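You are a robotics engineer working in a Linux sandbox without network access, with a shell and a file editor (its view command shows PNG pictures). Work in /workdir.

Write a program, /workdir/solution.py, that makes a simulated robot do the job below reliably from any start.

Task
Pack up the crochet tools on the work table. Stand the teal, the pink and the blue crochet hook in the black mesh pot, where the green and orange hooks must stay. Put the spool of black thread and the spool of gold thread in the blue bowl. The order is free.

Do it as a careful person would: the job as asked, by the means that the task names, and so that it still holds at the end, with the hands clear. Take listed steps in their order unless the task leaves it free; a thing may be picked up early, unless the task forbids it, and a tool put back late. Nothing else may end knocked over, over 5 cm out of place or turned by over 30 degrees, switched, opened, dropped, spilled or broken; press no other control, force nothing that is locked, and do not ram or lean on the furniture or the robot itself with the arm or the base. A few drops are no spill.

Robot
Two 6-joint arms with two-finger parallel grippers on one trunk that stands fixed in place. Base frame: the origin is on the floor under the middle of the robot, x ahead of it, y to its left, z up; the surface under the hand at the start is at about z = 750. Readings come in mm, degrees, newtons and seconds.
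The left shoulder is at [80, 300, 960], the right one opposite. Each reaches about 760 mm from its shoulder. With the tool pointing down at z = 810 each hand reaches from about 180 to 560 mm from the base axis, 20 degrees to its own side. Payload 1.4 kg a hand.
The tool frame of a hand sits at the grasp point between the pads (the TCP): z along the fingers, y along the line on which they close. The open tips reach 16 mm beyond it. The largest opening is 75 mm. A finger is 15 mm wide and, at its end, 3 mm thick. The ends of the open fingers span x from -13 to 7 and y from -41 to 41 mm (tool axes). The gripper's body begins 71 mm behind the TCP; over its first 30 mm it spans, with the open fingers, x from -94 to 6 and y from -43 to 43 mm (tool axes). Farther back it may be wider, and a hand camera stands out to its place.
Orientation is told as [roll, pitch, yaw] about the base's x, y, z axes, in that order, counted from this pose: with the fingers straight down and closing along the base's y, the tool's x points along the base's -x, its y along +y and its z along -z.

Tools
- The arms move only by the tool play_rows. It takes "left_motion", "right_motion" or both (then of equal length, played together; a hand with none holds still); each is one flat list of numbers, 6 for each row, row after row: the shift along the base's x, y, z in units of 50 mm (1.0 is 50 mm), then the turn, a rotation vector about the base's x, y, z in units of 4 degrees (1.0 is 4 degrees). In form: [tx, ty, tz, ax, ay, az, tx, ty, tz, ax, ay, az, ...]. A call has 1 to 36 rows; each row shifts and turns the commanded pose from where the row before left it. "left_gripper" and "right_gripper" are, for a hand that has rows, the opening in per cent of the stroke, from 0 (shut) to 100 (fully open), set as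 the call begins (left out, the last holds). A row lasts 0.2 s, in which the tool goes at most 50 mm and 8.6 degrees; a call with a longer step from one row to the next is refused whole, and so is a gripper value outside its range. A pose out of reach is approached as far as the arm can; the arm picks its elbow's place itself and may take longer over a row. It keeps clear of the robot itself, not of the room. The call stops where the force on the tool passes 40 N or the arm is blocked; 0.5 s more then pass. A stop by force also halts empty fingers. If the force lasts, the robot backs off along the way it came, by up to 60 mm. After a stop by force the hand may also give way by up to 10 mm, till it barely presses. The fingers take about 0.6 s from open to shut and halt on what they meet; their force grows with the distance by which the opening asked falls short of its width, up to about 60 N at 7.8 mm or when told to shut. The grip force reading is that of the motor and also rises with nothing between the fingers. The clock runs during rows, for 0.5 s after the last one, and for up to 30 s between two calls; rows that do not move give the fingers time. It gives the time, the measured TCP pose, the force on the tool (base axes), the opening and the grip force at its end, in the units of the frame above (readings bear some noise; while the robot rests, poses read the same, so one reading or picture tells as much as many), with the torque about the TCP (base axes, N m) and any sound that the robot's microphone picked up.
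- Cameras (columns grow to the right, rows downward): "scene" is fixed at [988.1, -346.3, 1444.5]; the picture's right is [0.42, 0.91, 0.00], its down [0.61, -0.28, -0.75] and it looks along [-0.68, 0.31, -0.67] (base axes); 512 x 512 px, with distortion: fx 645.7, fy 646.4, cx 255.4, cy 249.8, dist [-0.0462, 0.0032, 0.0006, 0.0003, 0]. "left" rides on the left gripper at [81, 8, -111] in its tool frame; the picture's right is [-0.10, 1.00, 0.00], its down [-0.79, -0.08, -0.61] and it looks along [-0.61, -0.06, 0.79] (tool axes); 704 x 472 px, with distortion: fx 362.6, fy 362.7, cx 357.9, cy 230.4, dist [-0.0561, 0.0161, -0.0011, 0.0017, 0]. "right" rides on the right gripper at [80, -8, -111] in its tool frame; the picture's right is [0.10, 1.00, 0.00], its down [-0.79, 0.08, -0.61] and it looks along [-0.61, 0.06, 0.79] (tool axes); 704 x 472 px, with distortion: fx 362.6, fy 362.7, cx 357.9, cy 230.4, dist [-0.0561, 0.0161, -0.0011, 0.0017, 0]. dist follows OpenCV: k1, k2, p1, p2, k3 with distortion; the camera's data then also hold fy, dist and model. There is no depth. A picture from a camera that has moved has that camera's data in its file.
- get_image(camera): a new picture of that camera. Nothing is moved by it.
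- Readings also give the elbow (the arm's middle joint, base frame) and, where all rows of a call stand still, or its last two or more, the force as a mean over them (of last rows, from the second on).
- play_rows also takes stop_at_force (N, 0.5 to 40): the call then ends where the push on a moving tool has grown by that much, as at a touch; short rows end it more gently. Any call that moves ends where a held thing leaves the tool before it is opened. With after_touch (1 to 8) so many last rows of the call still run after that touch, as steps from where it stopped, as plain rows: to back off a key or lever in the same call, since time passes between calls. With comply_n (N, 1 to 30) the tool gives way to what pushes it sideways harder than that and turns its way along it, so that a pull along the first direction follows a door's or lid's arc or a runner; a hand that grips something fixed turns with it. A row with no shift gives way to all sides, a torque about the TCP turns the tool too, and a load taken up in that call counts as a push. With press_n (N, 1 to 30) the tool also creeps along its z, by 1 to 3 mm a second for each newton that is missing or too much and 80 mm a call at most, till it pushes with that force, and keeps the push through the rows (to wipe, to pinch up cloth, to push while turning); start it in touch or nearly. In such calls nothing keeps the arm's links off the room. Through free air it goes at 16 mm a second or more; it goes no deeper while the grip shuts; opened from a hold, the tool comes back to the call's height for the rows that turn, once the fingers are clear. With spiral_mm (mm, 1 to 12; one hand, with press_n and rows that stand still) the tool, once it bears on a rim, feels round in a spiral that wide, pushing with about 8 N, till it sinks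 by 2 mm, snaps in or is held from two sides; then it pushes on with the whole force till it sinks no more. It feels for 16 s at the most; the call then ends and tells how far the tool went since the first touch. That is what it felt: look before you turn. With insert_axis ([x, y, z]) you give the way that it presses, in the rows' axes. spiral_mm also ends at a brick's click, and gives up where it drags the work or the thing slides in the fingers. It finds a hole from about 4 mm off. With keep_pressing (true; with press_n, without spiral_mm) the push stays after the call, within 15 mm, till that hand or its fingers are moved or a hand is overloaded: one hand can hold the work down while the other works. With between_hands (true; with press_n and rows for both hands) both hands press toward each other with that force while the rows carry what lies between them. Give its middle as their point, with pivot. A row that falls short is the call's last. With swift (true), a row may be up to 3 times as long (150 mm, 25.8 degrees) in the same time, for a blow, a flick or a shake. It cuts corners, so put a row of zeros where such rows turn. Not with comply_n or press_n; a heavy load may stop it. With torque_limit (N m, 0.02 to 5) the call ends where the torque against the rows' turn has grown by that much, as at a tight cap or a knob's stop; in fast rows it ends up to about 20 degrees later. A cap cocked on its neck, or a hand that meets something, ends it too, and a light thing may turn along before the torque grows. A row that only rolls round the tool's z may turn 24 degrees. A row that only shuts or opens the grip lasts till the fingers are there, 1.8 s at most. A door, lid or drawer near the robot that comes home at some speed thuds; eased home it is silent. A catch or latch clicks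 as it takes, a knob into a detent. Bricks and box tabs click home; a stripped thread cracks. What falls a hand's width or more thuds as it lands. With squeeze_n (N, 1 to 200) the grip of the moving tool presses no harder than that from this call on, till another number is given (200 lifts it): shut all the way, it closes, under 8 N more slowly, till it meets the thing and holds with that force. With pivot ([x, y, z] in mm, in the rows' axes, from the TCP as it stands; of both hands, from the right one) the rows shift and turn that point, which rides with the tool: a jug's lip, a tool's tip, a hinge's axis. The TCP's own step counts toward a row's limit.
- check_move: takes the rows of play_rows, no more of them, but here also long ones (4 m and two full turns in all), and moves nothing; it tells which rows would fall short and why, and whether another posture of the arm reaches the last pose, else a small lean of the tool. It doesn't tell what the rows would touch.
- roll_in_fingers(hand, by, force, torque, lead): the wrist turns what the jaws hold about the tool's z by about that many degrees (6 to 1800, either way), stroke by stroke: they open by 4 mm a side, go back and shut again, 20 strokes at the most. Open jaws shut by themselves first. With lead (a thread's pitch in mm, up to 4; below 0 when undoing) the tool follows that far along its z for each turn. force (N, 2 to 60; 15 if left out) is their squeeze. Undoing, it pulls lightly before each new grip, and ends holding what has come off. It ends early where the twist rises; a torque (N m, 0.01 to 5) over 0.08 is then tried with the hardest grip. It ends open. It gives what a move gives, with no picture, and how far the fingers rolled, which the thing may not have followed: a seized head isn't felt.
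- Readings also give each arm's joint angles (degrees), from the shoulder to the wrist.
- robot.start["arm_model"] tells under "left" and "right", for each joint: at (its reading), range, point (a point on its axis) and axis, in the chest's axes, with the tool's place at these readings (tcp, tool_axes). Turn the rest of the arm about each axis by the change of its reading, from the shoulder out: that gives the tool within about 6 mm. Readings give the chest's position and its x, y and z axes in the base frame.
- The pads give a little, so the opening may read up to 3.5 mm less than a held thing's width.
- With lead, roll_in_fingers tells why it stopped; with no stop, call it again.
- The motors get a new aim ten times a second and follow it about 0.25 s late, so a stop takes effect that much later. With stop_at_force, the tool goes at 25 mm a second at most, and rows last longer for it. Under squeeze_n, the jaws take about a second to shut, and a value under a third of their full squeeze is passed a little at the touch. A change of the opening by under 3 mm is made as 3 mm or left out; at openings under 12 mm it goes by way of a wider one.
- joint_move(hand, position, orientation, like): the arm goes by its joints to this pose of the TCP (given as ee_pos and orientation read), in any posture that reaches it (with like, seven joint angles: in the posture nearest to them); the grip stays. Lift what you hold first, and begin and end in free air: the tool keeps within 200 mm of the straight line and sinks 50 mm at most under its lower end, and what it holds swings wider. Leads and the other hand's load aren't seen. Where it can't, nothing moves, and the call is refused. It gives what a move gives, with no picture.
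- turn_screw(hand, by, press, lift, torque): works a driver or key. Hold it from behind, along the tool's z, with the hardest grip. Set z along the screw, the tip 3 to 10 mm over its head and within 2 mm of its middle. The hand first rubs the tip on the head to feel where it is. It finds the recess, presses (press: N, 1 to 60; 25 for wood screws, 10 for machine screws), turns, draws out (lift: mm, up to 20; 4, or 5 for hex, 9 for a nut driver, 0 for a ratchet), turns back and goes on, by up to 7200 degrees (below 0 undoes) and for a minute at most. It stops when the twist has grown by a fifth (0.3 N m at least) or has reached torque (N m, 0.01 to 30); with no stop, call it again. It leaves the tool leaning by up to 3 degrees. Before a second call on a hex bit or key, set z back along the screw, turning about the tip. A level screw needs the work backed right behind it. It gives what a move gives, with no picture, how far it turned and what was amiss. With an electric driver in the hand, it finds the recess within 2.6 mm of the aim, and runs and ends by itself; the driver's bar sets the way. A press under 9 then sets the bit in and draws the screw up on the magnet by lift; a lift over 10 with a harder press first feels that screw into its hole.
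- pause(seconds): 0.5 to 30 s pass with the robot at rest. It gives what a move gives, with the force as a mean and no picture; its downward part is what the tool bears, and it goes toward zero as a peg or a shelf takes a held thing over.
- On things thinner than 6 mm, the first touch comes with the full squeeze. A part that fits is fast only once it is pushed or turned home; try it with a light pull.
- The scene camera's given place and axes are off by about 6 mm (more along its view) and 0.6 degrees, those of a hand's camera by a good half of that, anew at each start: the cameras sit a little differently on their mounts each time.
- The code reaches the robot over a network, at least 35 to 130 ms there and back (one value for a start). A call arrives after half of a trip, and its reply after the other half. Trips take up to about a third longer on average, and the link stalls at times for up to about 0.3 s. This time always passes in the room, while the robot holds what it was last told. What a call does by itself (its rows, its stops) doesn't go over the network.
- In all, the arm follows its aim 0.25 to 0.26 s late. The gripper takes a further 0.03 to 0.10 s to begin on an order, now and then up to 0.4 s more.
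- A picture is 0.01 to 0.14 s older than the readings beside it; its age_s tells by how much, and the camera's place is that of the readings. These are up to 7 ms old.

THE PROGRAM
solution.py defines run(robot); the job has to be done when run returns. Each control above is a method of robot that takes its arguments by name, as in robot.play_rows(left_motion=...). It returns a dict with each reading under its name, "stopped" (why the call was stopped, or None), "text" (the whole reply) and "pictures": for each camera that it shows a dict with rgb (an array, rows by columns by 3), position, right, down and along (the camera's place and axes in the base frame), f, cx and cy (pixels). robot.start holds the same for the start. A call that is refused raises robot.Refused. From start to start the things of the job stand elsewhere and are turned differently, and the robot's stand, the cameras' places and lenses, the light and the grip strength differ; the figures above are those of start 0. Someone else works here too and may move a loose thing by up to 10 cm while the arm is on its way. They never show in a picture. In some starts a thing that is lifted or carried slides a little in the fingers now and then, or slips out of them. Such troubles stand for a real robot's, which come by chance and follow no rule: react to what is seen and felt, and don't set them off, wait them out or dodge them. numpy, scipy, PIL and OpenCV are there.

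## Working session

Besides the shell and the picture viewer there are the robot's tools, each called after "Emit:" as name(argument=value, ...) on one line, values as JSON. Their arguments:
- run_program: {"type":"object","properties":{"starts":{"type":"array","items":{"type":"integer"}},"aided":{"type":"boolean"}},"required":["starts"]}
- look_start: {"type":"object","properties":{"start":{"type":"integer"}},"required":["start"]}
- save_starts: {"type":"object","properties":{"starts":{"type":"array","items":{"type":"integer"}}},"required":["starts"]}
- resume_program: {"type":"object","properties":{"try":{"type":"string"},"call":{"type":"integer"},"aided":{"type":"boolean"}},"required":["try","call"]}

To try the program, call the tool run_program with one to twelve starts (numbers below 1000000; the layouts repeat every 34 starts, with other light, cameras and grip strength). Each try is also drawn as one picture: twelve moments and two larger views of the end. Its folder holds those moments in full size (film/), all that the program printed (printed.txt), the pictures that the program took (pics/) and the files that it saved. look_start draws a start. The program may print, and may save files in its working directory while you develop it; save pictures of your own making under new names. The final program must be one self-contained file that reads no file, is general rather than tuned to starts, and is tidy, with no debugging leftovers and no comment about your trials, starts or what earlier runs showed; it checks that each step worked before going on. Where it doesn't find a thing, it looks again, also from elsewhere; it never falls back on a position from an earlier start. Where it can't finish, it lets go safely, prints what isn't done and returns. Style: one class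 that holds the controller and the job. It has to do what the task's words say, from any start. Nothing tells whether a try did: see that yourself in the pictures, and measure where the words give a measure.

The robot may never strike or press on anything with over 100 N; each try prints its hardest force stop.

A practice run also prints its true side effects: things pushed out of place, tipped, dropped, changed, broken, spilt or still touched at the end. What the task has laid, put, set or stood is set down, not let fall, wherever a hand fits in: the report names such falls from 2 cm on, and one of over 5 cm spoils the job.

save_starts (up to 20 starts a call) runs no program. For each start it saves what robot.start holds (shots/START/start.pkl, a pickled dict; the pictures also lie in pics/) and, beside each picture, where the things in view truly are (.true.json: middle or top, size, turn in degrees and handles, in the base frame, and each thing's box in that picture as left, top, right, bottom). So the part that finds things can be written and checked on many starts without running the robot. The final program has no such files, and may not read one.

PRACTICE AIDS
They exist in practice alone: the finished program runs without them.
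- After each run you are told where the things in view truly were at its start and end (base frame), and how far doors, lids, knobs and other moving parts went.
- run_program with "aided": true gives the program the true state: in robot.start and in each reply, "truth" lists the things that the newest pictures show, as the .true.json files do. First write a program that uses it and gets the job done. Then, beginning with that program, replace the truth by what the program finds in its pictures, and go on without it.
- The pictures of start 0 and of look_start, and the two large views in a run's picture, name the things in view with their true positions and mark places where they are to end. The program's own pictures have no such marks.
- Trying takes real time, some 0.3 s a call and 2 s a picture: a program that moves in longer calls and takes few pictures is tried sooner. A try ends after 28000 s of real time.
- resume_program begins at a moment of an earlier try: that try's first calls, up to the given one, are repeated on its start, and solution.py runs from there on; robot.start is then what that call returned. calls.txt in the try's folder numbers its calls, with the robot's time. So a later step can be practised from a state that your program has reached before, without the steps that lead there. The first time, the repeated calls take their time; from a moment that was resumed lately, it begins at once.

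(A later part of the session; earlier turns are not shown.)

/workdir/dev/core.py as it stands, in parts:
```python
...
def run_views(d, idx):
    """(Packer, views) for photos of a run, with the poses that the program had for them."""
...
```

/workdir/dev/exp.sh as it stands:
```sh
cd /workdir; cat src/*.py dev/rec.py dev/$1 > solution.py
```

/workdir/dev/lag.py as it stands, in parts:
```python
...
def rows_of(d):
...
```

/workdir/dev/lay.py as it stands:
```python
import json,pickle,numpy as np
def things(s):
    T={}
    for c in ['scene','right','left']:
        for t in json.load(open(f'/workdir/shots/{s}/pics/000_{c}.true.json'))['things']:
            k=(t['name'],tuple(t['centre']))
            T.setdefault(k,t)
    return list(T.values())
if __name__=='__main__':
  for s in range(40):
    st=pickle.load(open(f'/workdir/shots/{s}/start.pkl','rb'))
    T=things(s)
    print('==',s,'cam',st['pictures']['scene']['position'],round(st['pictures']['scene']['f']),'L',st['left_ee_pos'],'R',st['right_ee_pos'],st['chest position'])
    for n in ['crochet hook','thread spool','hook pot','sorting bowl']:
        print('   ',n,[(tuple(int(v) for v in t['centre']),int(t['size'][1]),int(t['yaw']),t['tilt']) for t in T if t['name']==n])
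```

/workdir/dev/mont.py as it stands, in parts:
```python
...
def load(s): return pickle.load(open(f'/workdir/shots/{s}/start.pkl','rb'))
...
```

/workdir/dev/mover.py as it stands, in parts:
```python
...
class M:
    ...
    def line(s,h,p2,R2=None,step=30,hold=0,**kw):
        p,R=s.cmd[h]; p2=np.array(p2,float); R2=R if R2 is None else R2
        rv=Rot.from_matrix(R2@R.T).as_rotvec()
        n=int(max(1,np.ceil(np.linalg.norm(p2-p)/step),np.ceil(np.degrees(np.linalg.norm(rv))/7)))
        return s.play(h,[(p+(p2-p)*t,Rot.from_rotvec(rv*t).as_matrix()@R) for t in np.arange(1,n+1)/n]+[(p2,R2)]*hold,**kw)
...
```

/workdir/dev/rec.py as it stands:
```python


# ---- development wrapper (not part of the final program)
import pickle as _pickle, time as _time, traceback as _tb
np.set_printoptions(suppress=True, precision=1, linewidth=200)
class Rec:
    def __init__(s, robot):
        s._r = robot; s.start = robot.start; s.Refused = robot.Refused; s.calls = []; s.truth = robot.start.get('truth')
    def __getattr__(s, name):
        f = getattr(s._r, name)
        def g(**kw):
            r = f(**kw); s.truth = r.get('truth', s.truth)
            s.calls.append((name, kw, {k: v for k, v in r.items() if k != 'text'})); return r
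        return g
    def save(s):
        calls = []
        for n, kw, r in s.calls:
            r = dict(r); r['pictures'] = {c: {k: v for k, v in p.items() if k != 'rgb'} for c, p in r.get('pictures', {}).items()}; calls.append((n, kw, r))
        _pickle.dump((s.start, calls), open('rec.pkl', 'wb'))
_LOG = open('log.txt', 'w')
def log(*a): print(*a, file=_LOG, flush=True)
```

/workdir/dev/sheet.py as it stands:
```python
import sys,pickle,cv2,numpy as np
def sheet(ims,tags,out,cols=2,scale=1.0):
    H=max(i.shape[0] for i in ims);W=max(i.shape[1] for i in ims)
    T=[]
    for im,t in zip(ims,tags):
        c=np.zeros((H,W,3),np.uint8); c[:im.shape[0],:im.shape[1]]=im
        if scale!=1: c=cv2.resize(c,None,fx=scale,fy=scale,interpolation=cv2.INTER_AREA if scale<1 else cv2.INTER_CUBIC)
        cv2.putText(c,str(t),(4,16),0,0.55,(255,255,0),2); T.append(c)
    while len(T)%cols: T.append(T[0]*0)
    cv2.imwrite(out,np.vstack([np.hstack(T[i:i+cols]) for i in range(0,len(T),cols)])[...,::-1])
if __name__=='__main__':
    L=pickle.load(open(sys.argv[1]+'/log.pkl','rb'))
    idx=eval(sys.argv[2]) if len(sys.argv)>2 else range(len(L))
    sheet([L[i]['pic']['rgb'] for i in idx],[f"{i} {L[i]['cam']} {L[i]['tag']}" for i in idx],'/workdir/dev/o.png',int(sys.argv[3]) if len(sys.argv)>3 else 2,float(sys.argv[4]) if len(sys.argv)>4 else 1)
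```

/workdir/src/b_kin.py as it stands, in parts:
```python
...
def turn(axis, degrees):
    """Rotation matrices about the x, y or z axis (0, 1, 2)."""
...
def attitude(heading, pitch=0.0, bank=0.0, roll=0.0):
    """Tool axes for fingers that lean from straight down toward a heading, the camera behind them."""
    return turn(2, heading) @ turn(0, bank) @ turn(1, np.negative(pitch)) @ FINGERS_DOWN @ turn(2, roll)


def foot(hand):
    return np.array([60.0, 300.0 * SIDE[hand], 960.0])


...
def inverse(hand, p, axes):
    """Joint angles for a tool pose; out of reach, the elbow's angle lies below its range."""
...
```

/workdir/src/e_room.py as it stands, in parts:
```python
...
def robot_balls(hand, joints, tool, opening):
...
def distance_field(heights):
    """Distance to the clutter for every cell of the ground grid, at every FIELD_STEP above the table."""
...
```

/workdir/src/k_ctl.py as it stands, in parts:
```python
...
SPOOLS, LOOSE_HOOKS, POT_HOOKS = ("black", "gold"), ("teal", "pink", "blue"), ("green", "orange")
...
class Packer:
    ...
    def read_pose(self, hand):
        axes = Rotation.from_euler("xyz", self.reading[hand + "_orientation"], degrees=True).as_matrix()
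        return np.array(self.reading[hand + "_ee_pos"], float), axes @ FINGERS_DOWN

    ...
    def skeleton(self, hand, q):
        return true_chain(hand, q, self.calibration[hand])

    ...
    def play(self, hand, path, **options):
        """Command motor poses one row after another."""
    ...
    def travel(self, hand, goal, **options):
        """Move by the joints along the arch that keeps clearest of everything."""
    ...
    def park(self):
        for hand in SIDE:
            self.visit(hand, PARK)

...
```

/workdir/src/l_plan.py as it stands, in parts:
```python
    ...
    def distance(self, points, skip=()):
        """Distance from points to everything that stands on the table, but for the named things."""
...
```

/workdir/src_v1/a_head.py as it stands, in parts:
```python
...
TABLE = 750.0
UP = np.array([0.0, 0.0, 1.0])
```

View /workdir/dev/o.png

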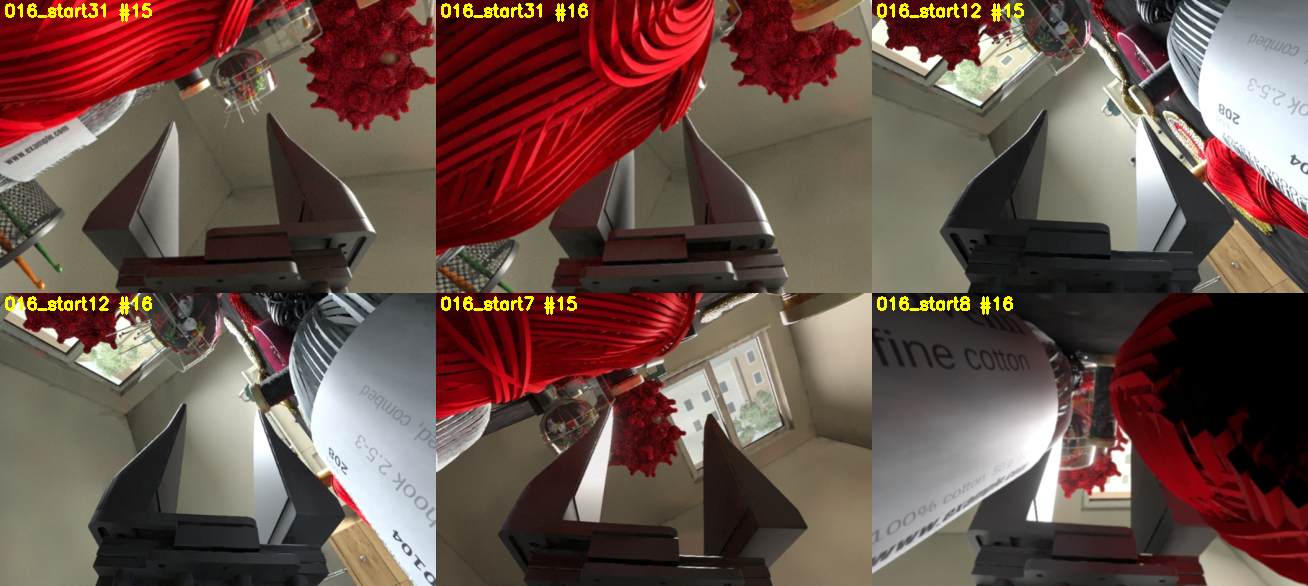

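```bash
cd /workdir/dev; cat > t19.py <<'EOF'
from core import *
from sheet import sheet
ims=[];tags=[]
for d,i,h in [('016_start31',16,'left'),('016_start12',16,'right'),('016_start8',16,'right')]:
    m,(v,)=run_views(d,[i]); m.field=distance_field(m.heights); q=v.arms[h][0]; j,tool=m.skeleton(h,q); B,r=robot_balls(h,j,tool,v.arms[h][1])
    gap=np.minimum(m.distance(B,['black'])-r,B[:,2]-r-TABLE); k=np.argsort(gap)[:4]
    print(d,[(((B[x]-j[4])@tool).round().tolist(),r[x],round(gap[x],1)) for x in k])
    _,V=run_views(d,list(range(15))); S=3; c=j[4]-90*tool[:,2]
    x,y=np.meshgrid(c[0]+np.arange(-130,130,1/S*1.8),c[1]+np.arange(-130,130,1/S*1.8),indexing='ij'); pts=np.stack([x,y,0*x+TABLE],-1)
    H=ndimage.map_coordinates(m.heights,[(x-270)/2.5,(y+500)/2.5],order=0)
    im=cv2.applyColorMap(np.clip(H*4,0,255).astype(np.uint8),cv2.COLORMAP_TURBO)[...,::-1].copy()
    px=lambda p:(int((p[1]-y[0,0])*S/1.8),int((p[0]-x[0,0])*S/1.8))
    for b,rr in zip(B,r):
        if b[2]-rr<TABLE+75: cv2.circle(im,px(b),int(rr*S/1.8),(255,255,255),1)
        if b[2]-rr<TABLE+75 and rr>9.5: cv2.putText(im,f'{b[2]-rr-TABLE:.0f}',px(b),0,0.4,(255,255,0))
    for n,e in m.things.items(): cv2.line(im,px(e[0]),px(e[1]),(255,0,255),int(S/1.8*(20 if n in SPOOLS else 4)))
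    cv2.circle(im,px(m.bowl),int(55*S/1.8),(0,255,255),2)
    ims.append(im); tags.append(d)
sheet(ims,tags,'o.png',3,1)
EOF
python t19.py; python - <<'EOF'
from core import *
from lay import things
for t in things(31):
    if 'skein' in t['name'] or 'tangle' in t['name']: print(t)
EOF
```

```text
016_start31 [([86.0, 8.0, -124.0], np.float64(14.5), np.float64(10.3)), ([-12.0, -32.0, -80.0], np.float64(20.0), np.float64(20.2)), ([-5.0, -29.0, -52.0], np.float64(12.0), np.float64(21.6)), ([60.0, 0.0, -124.0], np.float64(10.0), np.float64(24.9))]
016_start12 [([-12.0, 32.0, -80.0], np.float64(20.0), np.float64(13.3)), ([86.0, -8.0, -124.0], np.float64(14.5), np.float64(14.6)), ([60.0, -0.0, -124.0], np.float64(10.0), np.float64(16.3)), ([-5.0, 35.0, -52.0], np.float64(12.0), np.float64(16.7))]
016_start8 [([86.0, -8.0, -124.0], np.float64(14.5), np.float64(1.0)), ([-5.0, -35.0, -52.0], np.float64(12.0), np.float64(12.4)), ([-2.0, -32.0, -35.0], np.float64(9.0), np.float64(15.1)), ([0.0, -30.0, -21.0], np.float64(6.7), np.float64(15.7))]
{'name': 'yarn skein', 'centre': [703.0, 59.0, 770.0], 'corners': [[706.0, 110.0, 776.0], [664.0, 11.0, 764.0], [692.0, -1.0, 764.0], [746.0, 86.0, 775.0]], 'top_z': 795.0, 'box': [266, 366, 355, 424]}
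{'name': 'banded yarn skein', 'centre': [712.0, -45.0, 774.0], 'corners': [[756.0, -4.0, 772.0], [652.0, -59.0, 777.0], [669.0, -86.0, 775.0], [774.0, -27.0, 773.0]], 'top_z': 801.0, 'box': [205, 364, 275, 453]}
```

View /workdir/dev/o.png

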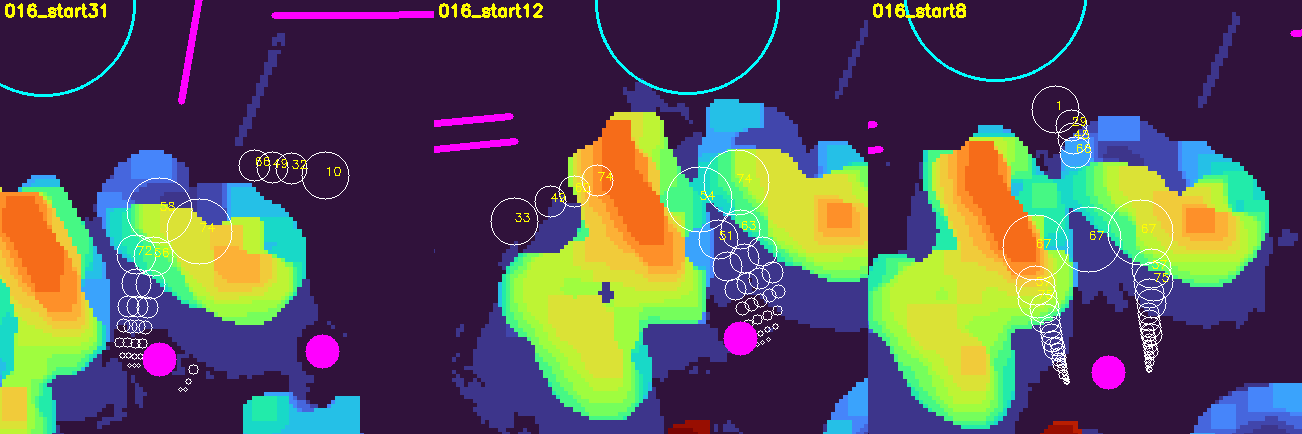

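```bash
cd /workdir/dev; grep -B4 -m1 '!!!' ../runs/016_start8/log.txt | cut -c1-200; python - <<'EOF'
from lag import *
np.set_printoptions(precision=2)
for d,a,b in [('016_start8',36,56),('015_start6',38,56)]:
  print(d)
  for c in rows_of('../runs/'+d):
    if a<=c.i<b: print(c.i+1,len(c.Q)-1,'cmd d',(c.Q[-1]-c.Q[0])[:4],'moved',(c.q-c.q0)[:4],'told-act',(c.Q[-1]-c.q)[:4])
EOF
```

```text
 [59] glide right [528.6,-93.3,818.9] -> at[527.2,-93.,818.1] err[-1.4,0.3,-0.8] rot0.5 w18.8 g24 F[-2.4,-1.6,2.5]
 [60] glide right [528.6,-93.3,806.9] -> at[529.7,-92.8,811.8] err[1.1,0.5,4.9] rot0.5 w18.8 g25 F[-0.9,-1.1,3.3]
 [62] settle right 2.00 2 -> at[531.,-92.2,811.4] err[2.4,1.1,4.5] rot1.1 w18.8 g24 F[-2.6,-1.3,3.1]
 [62] release 36 [0.,0.,70.]
!!! [63] play: the right arm's move was cut short (out of reach)
016_start8
37 21 cmd d [ 34.34  74.43 -60.86 -74.1 ] moved [ 34.2   72.73 -59.32 -74.63] told-act [ 0.12  1.11 -0.98  0.11]
38 3 cmd d [-0.05  0.56 -0.58  0.26] moved [-0.02  0.81 -1.29  0.22] told-act [ 0.1   0.86 -0.27  0.16]
39 3 cmd d [-0.03 -0.13  0.52  0.08] moved [-0.16  0.26  0.29  0.19] told-act [ 0.24  0.46 -0.03  0.04]
41 4 cmd d [0. 0. 0. 0.] moved [ 0.14 -0.18  0.05  0.14] told-act [ 0.1   0.64 -0.08 -0.1 ]
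42 6 cmd d [-0.55  2.35  1.52 -3.26] moved [-0.29  2.6   0.86 -2.48] told-act [-0.16  0.39  0.58 -0.87]
43 3 cmd d [-0.05 -0.42  0.29 -0.86] moved [-0.12 -0.18  0.66 -1.12] told-act [-0.09  0.16  0.21 -0.61]
44 3 cmd d [ 0.05 -0.26 -0.27  0.09] moved [ 0.01 -0.01 -0.29 -0.12] told-act [-0.05 -0.09  0.23 -0.4 ]
45 5 cmd d [ 0.01  1.49 -0.73 -1.25] moved [ 0.04  0.5  -0.62 -0.31] told-act [-0.09  0.9   0.11 -1.34]
46 3 cmd d [ 0.01  0.59  0.3  -0.61] moved [ 0.04  0.94 -0.45 -0.81] told-act [-0.11  0.55  0.86 -1.13]
47 3 cmd d [-0.02 -0.21  0.68  0.08] moved [-0.06  0.28  1.22 -0.84] told-act [-0.08  0.06  0.32 -0.21]
49 6 cmd d [-0.91 -1.95  2.05 -0.58] moved [-0.71 -0.35  1.03 -0.1 ] told-act [-0.28 -1.54  1.33 -0.69]
50 3 cmd d [-0.01 -1.04  0.09  0.38] moved [-0.1  -1.32  0.88  0.44] told-act [-0.19 -1.26  0.55 -0.75]
51 3 cmd d [ 0.07  0.08 -0.66  0.01] moved [-0.02 -0.06  0.05 -0.31] told-act [-0.1  -1.12 -0.16 -0.43]
52 3 cmd d [ 0.09  0.13 -0.7   0.28] moved [ 0.09 -0.26 -0.91  0.12] told-act [-0.1  -0.72  0.05 -0.27]
53 7 cmd d [0. 0. 0. 0.] moved [-0.03 -0.15  0.36 -0.05] told-act [-0.07 -0.57 -0.32 -0.23]
54 10 cmd d [ 1.19 -5.1  -4.2  10.45] moved [ 1.04 -4.87 -4.14  9.87] told-act [ 0.08 -0.8  -0.38  0.36]
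56 16 cmd d [ -0.53 -48.96  90.27 -41.68] moved [ -0.43 -48.91  89.43 -40.8 ] told-act [-0.02 -0.85  0.46 -0.52]
015_start6
39 4 cmd d [0. 0. 0. 0.] moved [-0.02 -0.05  0.11 -0.59] told-act [ 0.2   0.35  0.23 -0.44]
40 6 cmd d [ 0.15  2.78  1.02 -3.18] moved [ 0.1   2.64  0.17 -2.72] told-act [ 0.25  0.49  1.08 -0.91]
41 3 cmd d [ 0.06  0.04  0.66 -0.6 ] moved [ 0.06  0.09  0.71 -0.59] told-act [ 0.24  0.44  1.02 -0.92]
42 5 cmd d [ 0.01  1.47 -0.32 -1.36] moved [ 0.1   0.93  0.27 -1.3 ] told-act [ 0.15  0.98  0.44 -0.99]
43 3 cmd d [-0.07  0.42 -0.26 -0.15] moved [-0.02  0.28  0.11 -0.38] told-act [ 0.11  1.12  0.07 -0.76]
45 7 cmd d [0. 0. 0. 0.] moved [ 0.    0.34 -0.03 -0.61] told-act [ 0.1   0.78  0.1  -0.14]
48 9 cmd d [ -0.09 -15.89  20.87  -5.6 ] moved [ -0.06 -13.84  20.08  -4.53] told-act [ 0.07 -1.27  0.89 -1.21]
50 8 cmd d [  0.06  14.66 -21.16   7.12] moved [  0.    12.55 -19.56   5.29] told-act [ 0.13  0.84 -0.71  0.62]
51 3 cmd d [-0.02 -0.06 -0.69  1.  ] moved [ 0.03  0.05 -1.04  1.59] told-act [ 0.07  0.72 -0.36  0.03]
52 3 cmd d [-0.05 -0.1   0.19 -0.35] moved [ 0.    0.23 -0.73  0.4 ] told-act [ 0.02  0.38  0.56 -0.71]
53 5 cmd d [ 0.03  1.23 -0.1  -1.53] moved [ 0.01  0.86 -0.2  -0.87] told-act [ 0.03  0.75  0.66 -1.37]
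54 3 cmd d [-0.05  0.01  0.9  -0.91] moved [-0.11  0.16  0.25 -0.73] told-act [ 0.1   0.59  1.31 -1.55]
55 3 cmd d [ 0.05 -0.13  0.68 -0.29] moved [ 0.09  0.18  0.5  -0.75] told-act [ 0.06  0.29  1.49 -1.09]
56 5 cmd d [0. 0. 0. 0.] moved [-0.03  0.04  0.21 -0.25] told-act [ 0.09  0.24  1.29 -0.84]
```

```bash
cd /workdir/dev; cat > e8.py <<'EOF'
_L=open("log.txt","w")
def log(*a): print(*a,file=_L,flush=True)
def run(robot):
    r = Rec(robot); m = Packer(r); h='right'; np.set_printoptions(precision=2)
    for R,pitch in [(735,68),(690,60),(520,30)]:
        axes=attitude(-5,pitch); p=foot(h)*[1,1,0]+turn(2,-5)@[R,0,880.]
        m.travel(h,inverse(h,p+30*UP,axes)); log('R',R,inverse(h,p,axes))
        z=30
        for dz in (-24,-6,-3,6,3,24):
            path=[(p+UP*(z+dz*k/3),axes) for k in (1,2,3)]; z+=dz; m.play(h,path); told=inverse(h,*m.command[h]); o=[]; t0=m.reading['clock']
            for s in (0,0.5,0.5,1,2,4,8):
                if s: m.reading=r.pause(seconds=s)
                e=told-inverse(h,*m.read_pose(h)); o.append(f"{m.read_pose(h)[0][2]-m.command[h][0][2]:5.1f}"+(f" {e[1:4]}" if s in (0,1,8) else ''))
            log(f'  dz {dz:3d}',*o)
    m.park()
EOF
sh exp.sh e8.py
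```

```text
(no output)
```

Emit:
run_program(starts=[8])

```text
start 8: the program ran to its end; ended at 388 s after 131 calls; force stops 0; side effects: none; picture: runs/017_start8/film.png
truly, at the start (base frame, mm): crochet hook middle [548.0, 158.0, 752.0], turned 94.0 degrees; hook pot middle [620.0, -220.0, 799.0], turned 0.0 degrees; crochet hook middle [473.0, 63.0, 752.0], turned 99.0 degrees; crochet hook middle [521.0, 164.0, 753.0], turned 78.0 degrees; thread spool middle [753.0, -25.0, 778.0], turned -86.0 degrees; sorting bowl middle [525.0, -97.0, 773.0], turned -97.0 degrees; thread spool middle [633.0, 113.0, 778.0], turned -14.0 degrees; crochet hook middle [611.0, -210.0, 817.0], turned 95.0 degrees; crochet hook middle [627.0, -209.0, 817.0], turned 96.0 degrees; fringed eye patch middle [696.0, 279.0, 752.0], its own corners [[581.0, 226.0, 752.0], [778.0, 174.0, 752.0], [815.0, 316.0, 752.0], [623.0, 391.0, 752.0]], 100% lying open; yarn end middle [692.0, -212.0, 751.0]; wool needle middle [565.0, 40.0, 751.0], turned 158.0 degrees; banded yarn skein middle [662.0, -95.0, 774.0]; part-used yarn skein middle [736.0, -128.0, 769.0]; yarn skein middle [653.0, 9.0, 770.0]; yarn tangle middle [760.0, -62.0, 762.0]
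truly, at the end (base frame, mm): crochet hook middle [548.0, 158.0, 752.0], turned 94.0 degrees; hook pot middle [620.0, -220.0, 799.0], turned 0.0 degrees; crochet hook middle [473.0, 63.0, 752.0], turned 99.0 degrees; crochet hook middle [521.0, 164.0, 753.0], turned 78.0 degrees; thread spool middle [753.0, -25.0, 778.0], turned -86.0 degrees; sorting bowl middle [525.0, -97.0, 773.0], turned -97.0 degrees; thread spool middle [633.0, 113.0, 778.0], turned -14.0 degrees; crochet hook middle [611.0, -210.0, 817.0], turned 95.0 degrees; crochet hook middle [627.0, -209.0, 817.0], turned 96.0 degrees; fringed eye patch middle [696.0, 279.0, 752.0], its own corners [[581.0, 226.0, 752.0], [778.0, 174.0, 752.0], [815.0, 316.0, 752.0], [623.0, 391.0, 752.0]], 100% lying open; yarn end middle [692.0, -212.0, 751.0]; wool needle middle [565.0, 40.0, 751.0], turned 158.0 degrees
```

```bash
cd /workdir; cut -c1-170 runs/017_start8/log.txt
```

```text
R 735 [-5.   76.47 29.79  5.75 90.   -0.  ]
  dz -24 -24.4 [-0.13 -2.48 -0.89] -42.3 -42.1 -42.0 [-0.93 -3.39 -1.08] -41.8 -41.4 -40.9 [-0.69 -3.7  -0.91]
  dz  -6 -27.4 [-1.38 -0.95 -0.77] -27.4 -27.2 -27.0 [-1.44 -0.74 -0.92] -26.7 -26.0 -23.8 [-1.14 -1.01 -0.45]
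  dz  -3 -17.0 [-1.51  0.64 -0.93] -17.0 -16.9 -16.8 [-1.5   0.67 -0.97] -17.0 -16.1 -15.1 [-1.16  0.29 -0.83]
  dz   6 -19.0 [-0.02 -2.51  0.33] -46.6 -46.5 -46.4 [-2.06 -2.33 -0.7 ] -46.2 -45.6 -44.8 [-1.71 -2.77 -0.52]
  dz   3 -38.1 [-0.77 -3.77  0.33] -37.6 -37.3 -37.2 [-0.98 -3.13 -0.09] -37.0 -36.6 -36.0 [-0.95 -2.98 -0.16]
  dz  24 -39.1 [  2.87 -10.69   2.83] -45.8 -45.8 -46.0 [  2.76 -11.36   2.7 ] -46.3 -46.9 -47.8 [  2.78 -11.73   2.95]
R 690 [-5.   62.95 50.34  6.7  90.    0.  ]
  dz -24 -17.2 [-0.57 -1.01 -0.91] -17.1 -17.2 -17.4 [-0.52 -1.17 -0.82] -17.6 -18.1 -18.6 [-0.69 -0.96 -1.05]
  dz  -6 -13.0 [-0.49 -0.5  -1.11] -14.0 -14.2 -14.4 [-0.33 -1.05 -0.81] -14.6 -15.1 -16.2 [-0.47 -1.05 -0.87]
  dz  -3 -15.7 [-0.47 -0.94 -0.99] -15.7 -15.8 -15.8 [-0.48 -0.95 -0.97] -15.9 -16.1 -16.5 [-0.49 -1.1  -0.82]
  dz   6 -21.8 [-0.77 -1.69 -0.04] -21.8 -21.8 -21.8 [-0.77 -1.69 -0.04] -21.8 -21.8 -21.9 [-0.78 -1.7  -0.02]
  dz   3 -25.0 [-0.81 -2.14  0.15] -24.9 -24.8 -24.7 [-0.86 -1.97  0.03] -24.5 -24.1 -23.5 [-0.94 -1.6  -0.16]
  dz  24 -35.6 [-1.36 -2.84  0.5 ] -33.9 -33.7 -33.5 [-1.34 -2.46  0.2 ] -33.0 -32.5 -31.5 [-1.35 -2.13  0.08]
R 520 [-5.   40.35 75.09 34.56 90.   -0.  ]
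  dz -24 -16.5 [-1.5  -0.59 -0.11] -16.4 -16.5 -16.7 [-1.46 -0.7  -0.04] -16.9 -17.0 -17.7 [-1.51 -0.79 -0.1 ]
  dz  -6 -15.2 [-1.34 -0.6  -0.17] -15.2 -15.3 -15.5 [-1.31 -0.72 -0.07] -15.7 -16.2 -16.9 [-1.45 -0.75 -0.11]
  dz  -3 -15.5 [-1.45 -0.48 -0.17] -15.5 -15.6 -15.8 [-1.41 -0.61 -0.08] -16.0 -16.5 -17.1 [-1.55 -0.62 -0.13]
  dz   6 -23.1 [-1.81 -1.46  0.56] -23.1 -23.1 -23.0 [-1.82 -1.41  0.53] -23.0 -22.9 -22.7 [-1.83 -1.35  0.58]
  dz   3 -25.5 [-1.97 -1.66  0.62] -25.3 -25.2 -25.1 [-1.95 -1.61  0.66] -25.0 -24.6 -24.3 [-1.94 -1.48  0.62]
  dz  24 -33.1 [-2.49 -2.24  0.83] -33.1 -33.0 -32.8 [-2.53 -2.11  0.73] -32.3 -31.8 -30.9 [-2.37 -2.02  0.79]
```

```bash
cd /workdir; sed -n '61,64p' runs/016_start8/calls.txt | cut -c1-400; grep -n -i -E "reach|short" runs/017_start8/calls.txt | head -5 | cut -c1-300; sed -n '/\[55\]/,/\[66\]/p' runs/016_start8/log.txt | cut -c1-200; cd dev; python - <<'EOF'
from lag import *
np.set_printoptions(precision=2)
for c in rows_of('../runs/016_start8'):
    if 57<=c.i<64: print(c.i+1,len(c.Q)-1,'told',c.Q[-1],'told-act',(c.Q[-1]-c.q),c.r['stopped'], c.r['right_torque'])
EOF
```

```text
61 127.6 s play_rows
62 128.8 s play_rows
63 130.3 s play_rows
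64 131.1 s joint_move
 [55] photo #17 right
 aim_at_spool black [757.,-27.4,814.3,757.1,-27.,870.3] 36.00 -> <ends=[757.3,-31.,823.,755.1,-18.9,877.7] score=0.18>
 plan_spool_drop right black [42.2,0.,31.8,-9.,0.,9.] True -> <right p[528.6,-93.3,806.9] hd24 pit66 yt0 c0.4 ends=[539.5,-88.5,755.5,539.5,-88.5,811.5]>
 [56] travel right -> at[528.1,-93.3,873.5] err[-0.5,-0.,-3.3] rot0.6 w18.8 g25 F[2.,1.9,0.4]
 [57] photo #18 right
 [58] photo #19 scene
 fit_rim bowl [527.4,-95.5,796.] [0.3,0.5,0.2,-0.9,0.9,-0.] -> <centre=[530.,-97.7,799.5] score=0.19>
 fit_rim bowl [527.4,-95.5,796.] [-0.4,0.8,0.6,0.6,0.7,-0.] -> <centre=[526.3,-94.9,797.] score=0.80>
 [59] glide right [528.6,-93.3,818.9] -> at[527.2,-93.,818.1] err[-1.4,0.3,-0.8] rot0.5 w18.8 g24 F[-2.4,-1.6,2.5]
 [60] glide right [528.6,-93.3,806.9] -> at[529.7,-92.8,811.8] err[1.1,0.5,4.9] rot0.5 w18.8 g25 F[-0.9,-1.1,3.3]
 [62] settle right 2.00 2 -> at[531.,-92.2,811.4] err[2.4,1.1,4.5] rot1.1 w18.8 g24 F[-2.6,-1.3,3.1]
 [62] release 36 [0.,0.,70.]
!!! [63] play: the right arm's move was cut short (out of reach)
[63] recover 
 [65] glide right [528.6,-93.3,876.9] -> at[520.4,-96.6,854.4] err[-8.1,-3.3,-22.4] rot0.8 w35.8 g0 F[-0.5,0.2,-3.3]
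 [66] travel right -> at[322.1,-342.4,964.4] err[-7.9,-2.4,-20.6] rot0.8 w35.8 g0 F[1.,-0.1,-1.7]
59 9 told [ 24.65  34.27 130.69 -55.68  89.75  -0.12] told-act [-0.13  0.63  0.31 -0.87 -0.32 -0.22] None [-0.02, 0.02, 0.05]
60 5 told [ 24.67  36.83 130.55 -58.19  89.77  -0.11] told-act [-0.02  1.1   0.17 -0.28 -0.3  -0.2 ] None [-0.02, 0.13, 0.03]
61 3 told [ 24.63  37.39 130.52 -58.26  89.64  -0.12] told-act [-0.06  1.21  0.16  0.58 -0.33 -0.21] None [0.02, 0.02, -0.01]
62 3 told [ 24.59  37.56 130.51 -57.54  89.6   -0.13] told-act [-0.09  1.28  0.15  1.5  -0.46 -0.24] None [0.0, 0.01, 0.06]
63 5 told [ 24.59  37.56 130.51 -57.54  89.6   -0.13] told-act [-0.15  1.44  0.12  1.86 -0.44 -0.17] None [0.01, -0.01, 0.0]
```

```bash
cd /workdir; sed -n '/\[66\]/,$p' runs/016_start8/log.txt | grep -E "travel|glide" | cut -c1-150; cd dev; python - <<'EOF'
from lag import *
np.set_printoptions(precision=1)
start,calls=pickle.load(open('../runs/016_start8/rec.pkl','rb'))
for i,(n,kw,r) in enumerate(calls):
    if n=='joint_move': print(i+1,kw['hand'],np.array(kw['position']),np.array(kw['orientation']),'->',r[kw['hand']+'_ee_pos'],r[kw['hand']+'_orientation'], 'before',calls[i-1][2].get(kw['hand']+'_ee_pos'))
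print(start['text'][:600] if 'text' in start else '')
EOF
```

```text
 [66] travel right -> at[322.1,-342.4,964.4] err[-7.9,-2.4,-20.6] rot0.8 w35.8 g0 F[1.,-0.1,-1.7]
 [100] travel right -> at[484.4,-95.4,933.] err[-0.4,-0.1,0.9] rot0.2 w74.8 g0 F[-4.8,-2.6,-0.9]
64 left [329.  337.6 987.1] [0.9 0.6 2.3] -> [330.3, 337.7, 986.5] [0.8, 0.6, 2.2] before [329.8, 336.6, 987.0]
67 right [ 331.4 -344.1  988.1] [ -0.  -10.1   0.4] -> [330.2, -344.7, 988.9] [-0.1, -10.6, 0.5] before [323.4, -347.3, 967.2]
clock: 0.0
left_ee_pos: [398.4, 299.2, 893.7]
left_orientation: [0.4, -0.3, -0.6]
left_wrist_force: [-0.6, 0.1, -0.1]
left_torque: [-0.03, 0.0, -0.03]
left_gripper_width: 75.0
left_grip_force: 0.0
left_joint angles: [0.3, 26.2, 0.0, 91.9, 61.6, 90.4, -0.3]
left_elbow: [196.9, 299.0, 1196.9]
right_ee_pos: [397.1, -297.8, 883.2]
right_orientation: [0.4, -0.1, 0.5]
right_wrist_force: [0.5, 1.0, 0.2]
right_torque: [-0.04, 0.01, 0.02]
right_gripper_width: 75.0
right_grip_force: 0.0
right_joint angles: [0.2, 26.8, 0.0, 93.6, 59.6, 89.6, -0.3]
right_elbow: [199.0, -299.1, 1195.7]
chest position: [0.0
```

```bash
cd /workdir; cat > solution.py <<'EOF'
def run(robot):
    r = robot.play_rows(right_motion=[0.0]*30, right_gripper=48.0)
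    print(r['text'][:420]); print(r['right_ee_pos'], r['right_orientation'])
    r = robot.play_rows(right_motion=[0.0]*30)
    print(r['text'][:120]); print(r['right_ee_pos'], r['right_orientation'])
EOF
```

```text
(no output)
```

Emit:
resume_program(try="016_start8", call=62)

```text
start 8: the program ran to its end; ended at 132 s after 2 calls; force stops 0; side effects: none; picture: runs/018_start8/film.png
truly, at the start (base frame, mm): crochet hook middle [548.0, 158.0, 752.0], turned 94.0 degrees; hook pot middle [620.0, -220.0, 799.0], turned 0.0 degrees; crochet hook middle [473.0, 63.0, 752.0], turned 99.0 degrees; crochet hook middle [521.0, 164.0, 753.0], turned 78.0 degrees; thread spool middle [753.0, -25.0, 778.0], turned -86.0 degrees; sorting bowl middle [525.0, -97.0, 773.0], turned -97.0 degrees; thread spool middle [633.0, 113.0, 778.0], turned -14.0 degrees; crochet hook middle [611.0, -210.0, 817.0], turned 95.0 degrees; crochet hook middle [627.0, -209.0, 817.0], turned 96.0 degrees; fringed eye patch middle [696.0, 279.0, 752.0], its own corners [[581.0, 226.0, 752.0], [778.0, 174.0, 752.0], [815.0, 316.0, 752.0], [623.0, 391.0, 752.0]], 100% lying open; yarn end middle [692.0, -212.0, 751.0]; wool needle middle [565.0, 40.0, 751.0], turned 158.0 degrees; banded yarn skein middle [662.0, -95.0, 774.0]; part-used yarn skein middle [736.0, -128.0, 769.0]; yarn skein middle [653.0, 9.0, 770.0]; yarn tangle middle [760.0, -62.0, 762.0]
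truly, at the end (base frame, mm): crochet hook middle [548.0, 158.0, 752.0], turned 94.0 degrees; hook pot middle [620.0, -220.0, 799.0], turned 0.0 degrees; crochet hook middle [473.0, 63.0, 752.0], turned 99.0 degrees; crochet hook middle [521.0, 164.0, 753.0], turned 78.0 degrees; thread spool middle [534.0, -82.0, 782.0], turned -46.0 degrees; sorting bowl middle [526.0, -96.0, 773.0], turned -97.0 degrees; thread spool middle [633.0, 113.0, 778.0], turned -14.0 degrees; banded yarn skein middle [662.0, -95.0, 774.0]; crochet hook middle [611.0, -210.0, 817.0], turned 95.0 degrees; wool needle middle [565.0, 40.0, 751.0], turned 158.0 degrees; crochet hook middle [627.0, -209.0, 817.0], turned 96.0 degrees; yarn skein middle [653.0, 9.0, 770.0]; yarn end middle [692.0, -212.0, 751.0]; part-used yarn skein middle [736.0, -128.0, 769.0]; yarn tangle middle [760.0, -62.0, 762.0]; pincushion middle [816.0, -47.0, 816.0], turned -140.0 degrees
clock: 130.3
left_ee_pos: [329.8, 337.0, 987.1]
left_orientation: [0.8, 0.8, 2.1]
left_wrist_force: [-1.4, 0.4, -1.4]
left_mean force: [-1.54, 0.08, -0.51]
left_torque: [-0.02, 0.0, -0.05]
left_gripper_width: 75.0
left_grip_force: 0.1
left_joint angles: [-6.5, 10.3, 0.0, 91.9, 78.6, 90.9, -4.4]
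left_elbow: [127.1, 308.2, 1220.0]
right_ee_pos: [521.3, -87.5, 836.5]
right_orientation: [0.1, -72.9, 24.6]
right_wrist_for
[521.3, -87.5, 836.5] [0.1, -72.9, 24.6]
clock: 131.8
left_ee_pos: [329.8, 337.0, 987.1]
left_orientation: [0.8, 0.8, 2.1]
left_wrist_force: [-1.3, 0.6, -1.4]
le
[521.3, -87.5, 836.4] [0.1, -72.9, 24.6]
```

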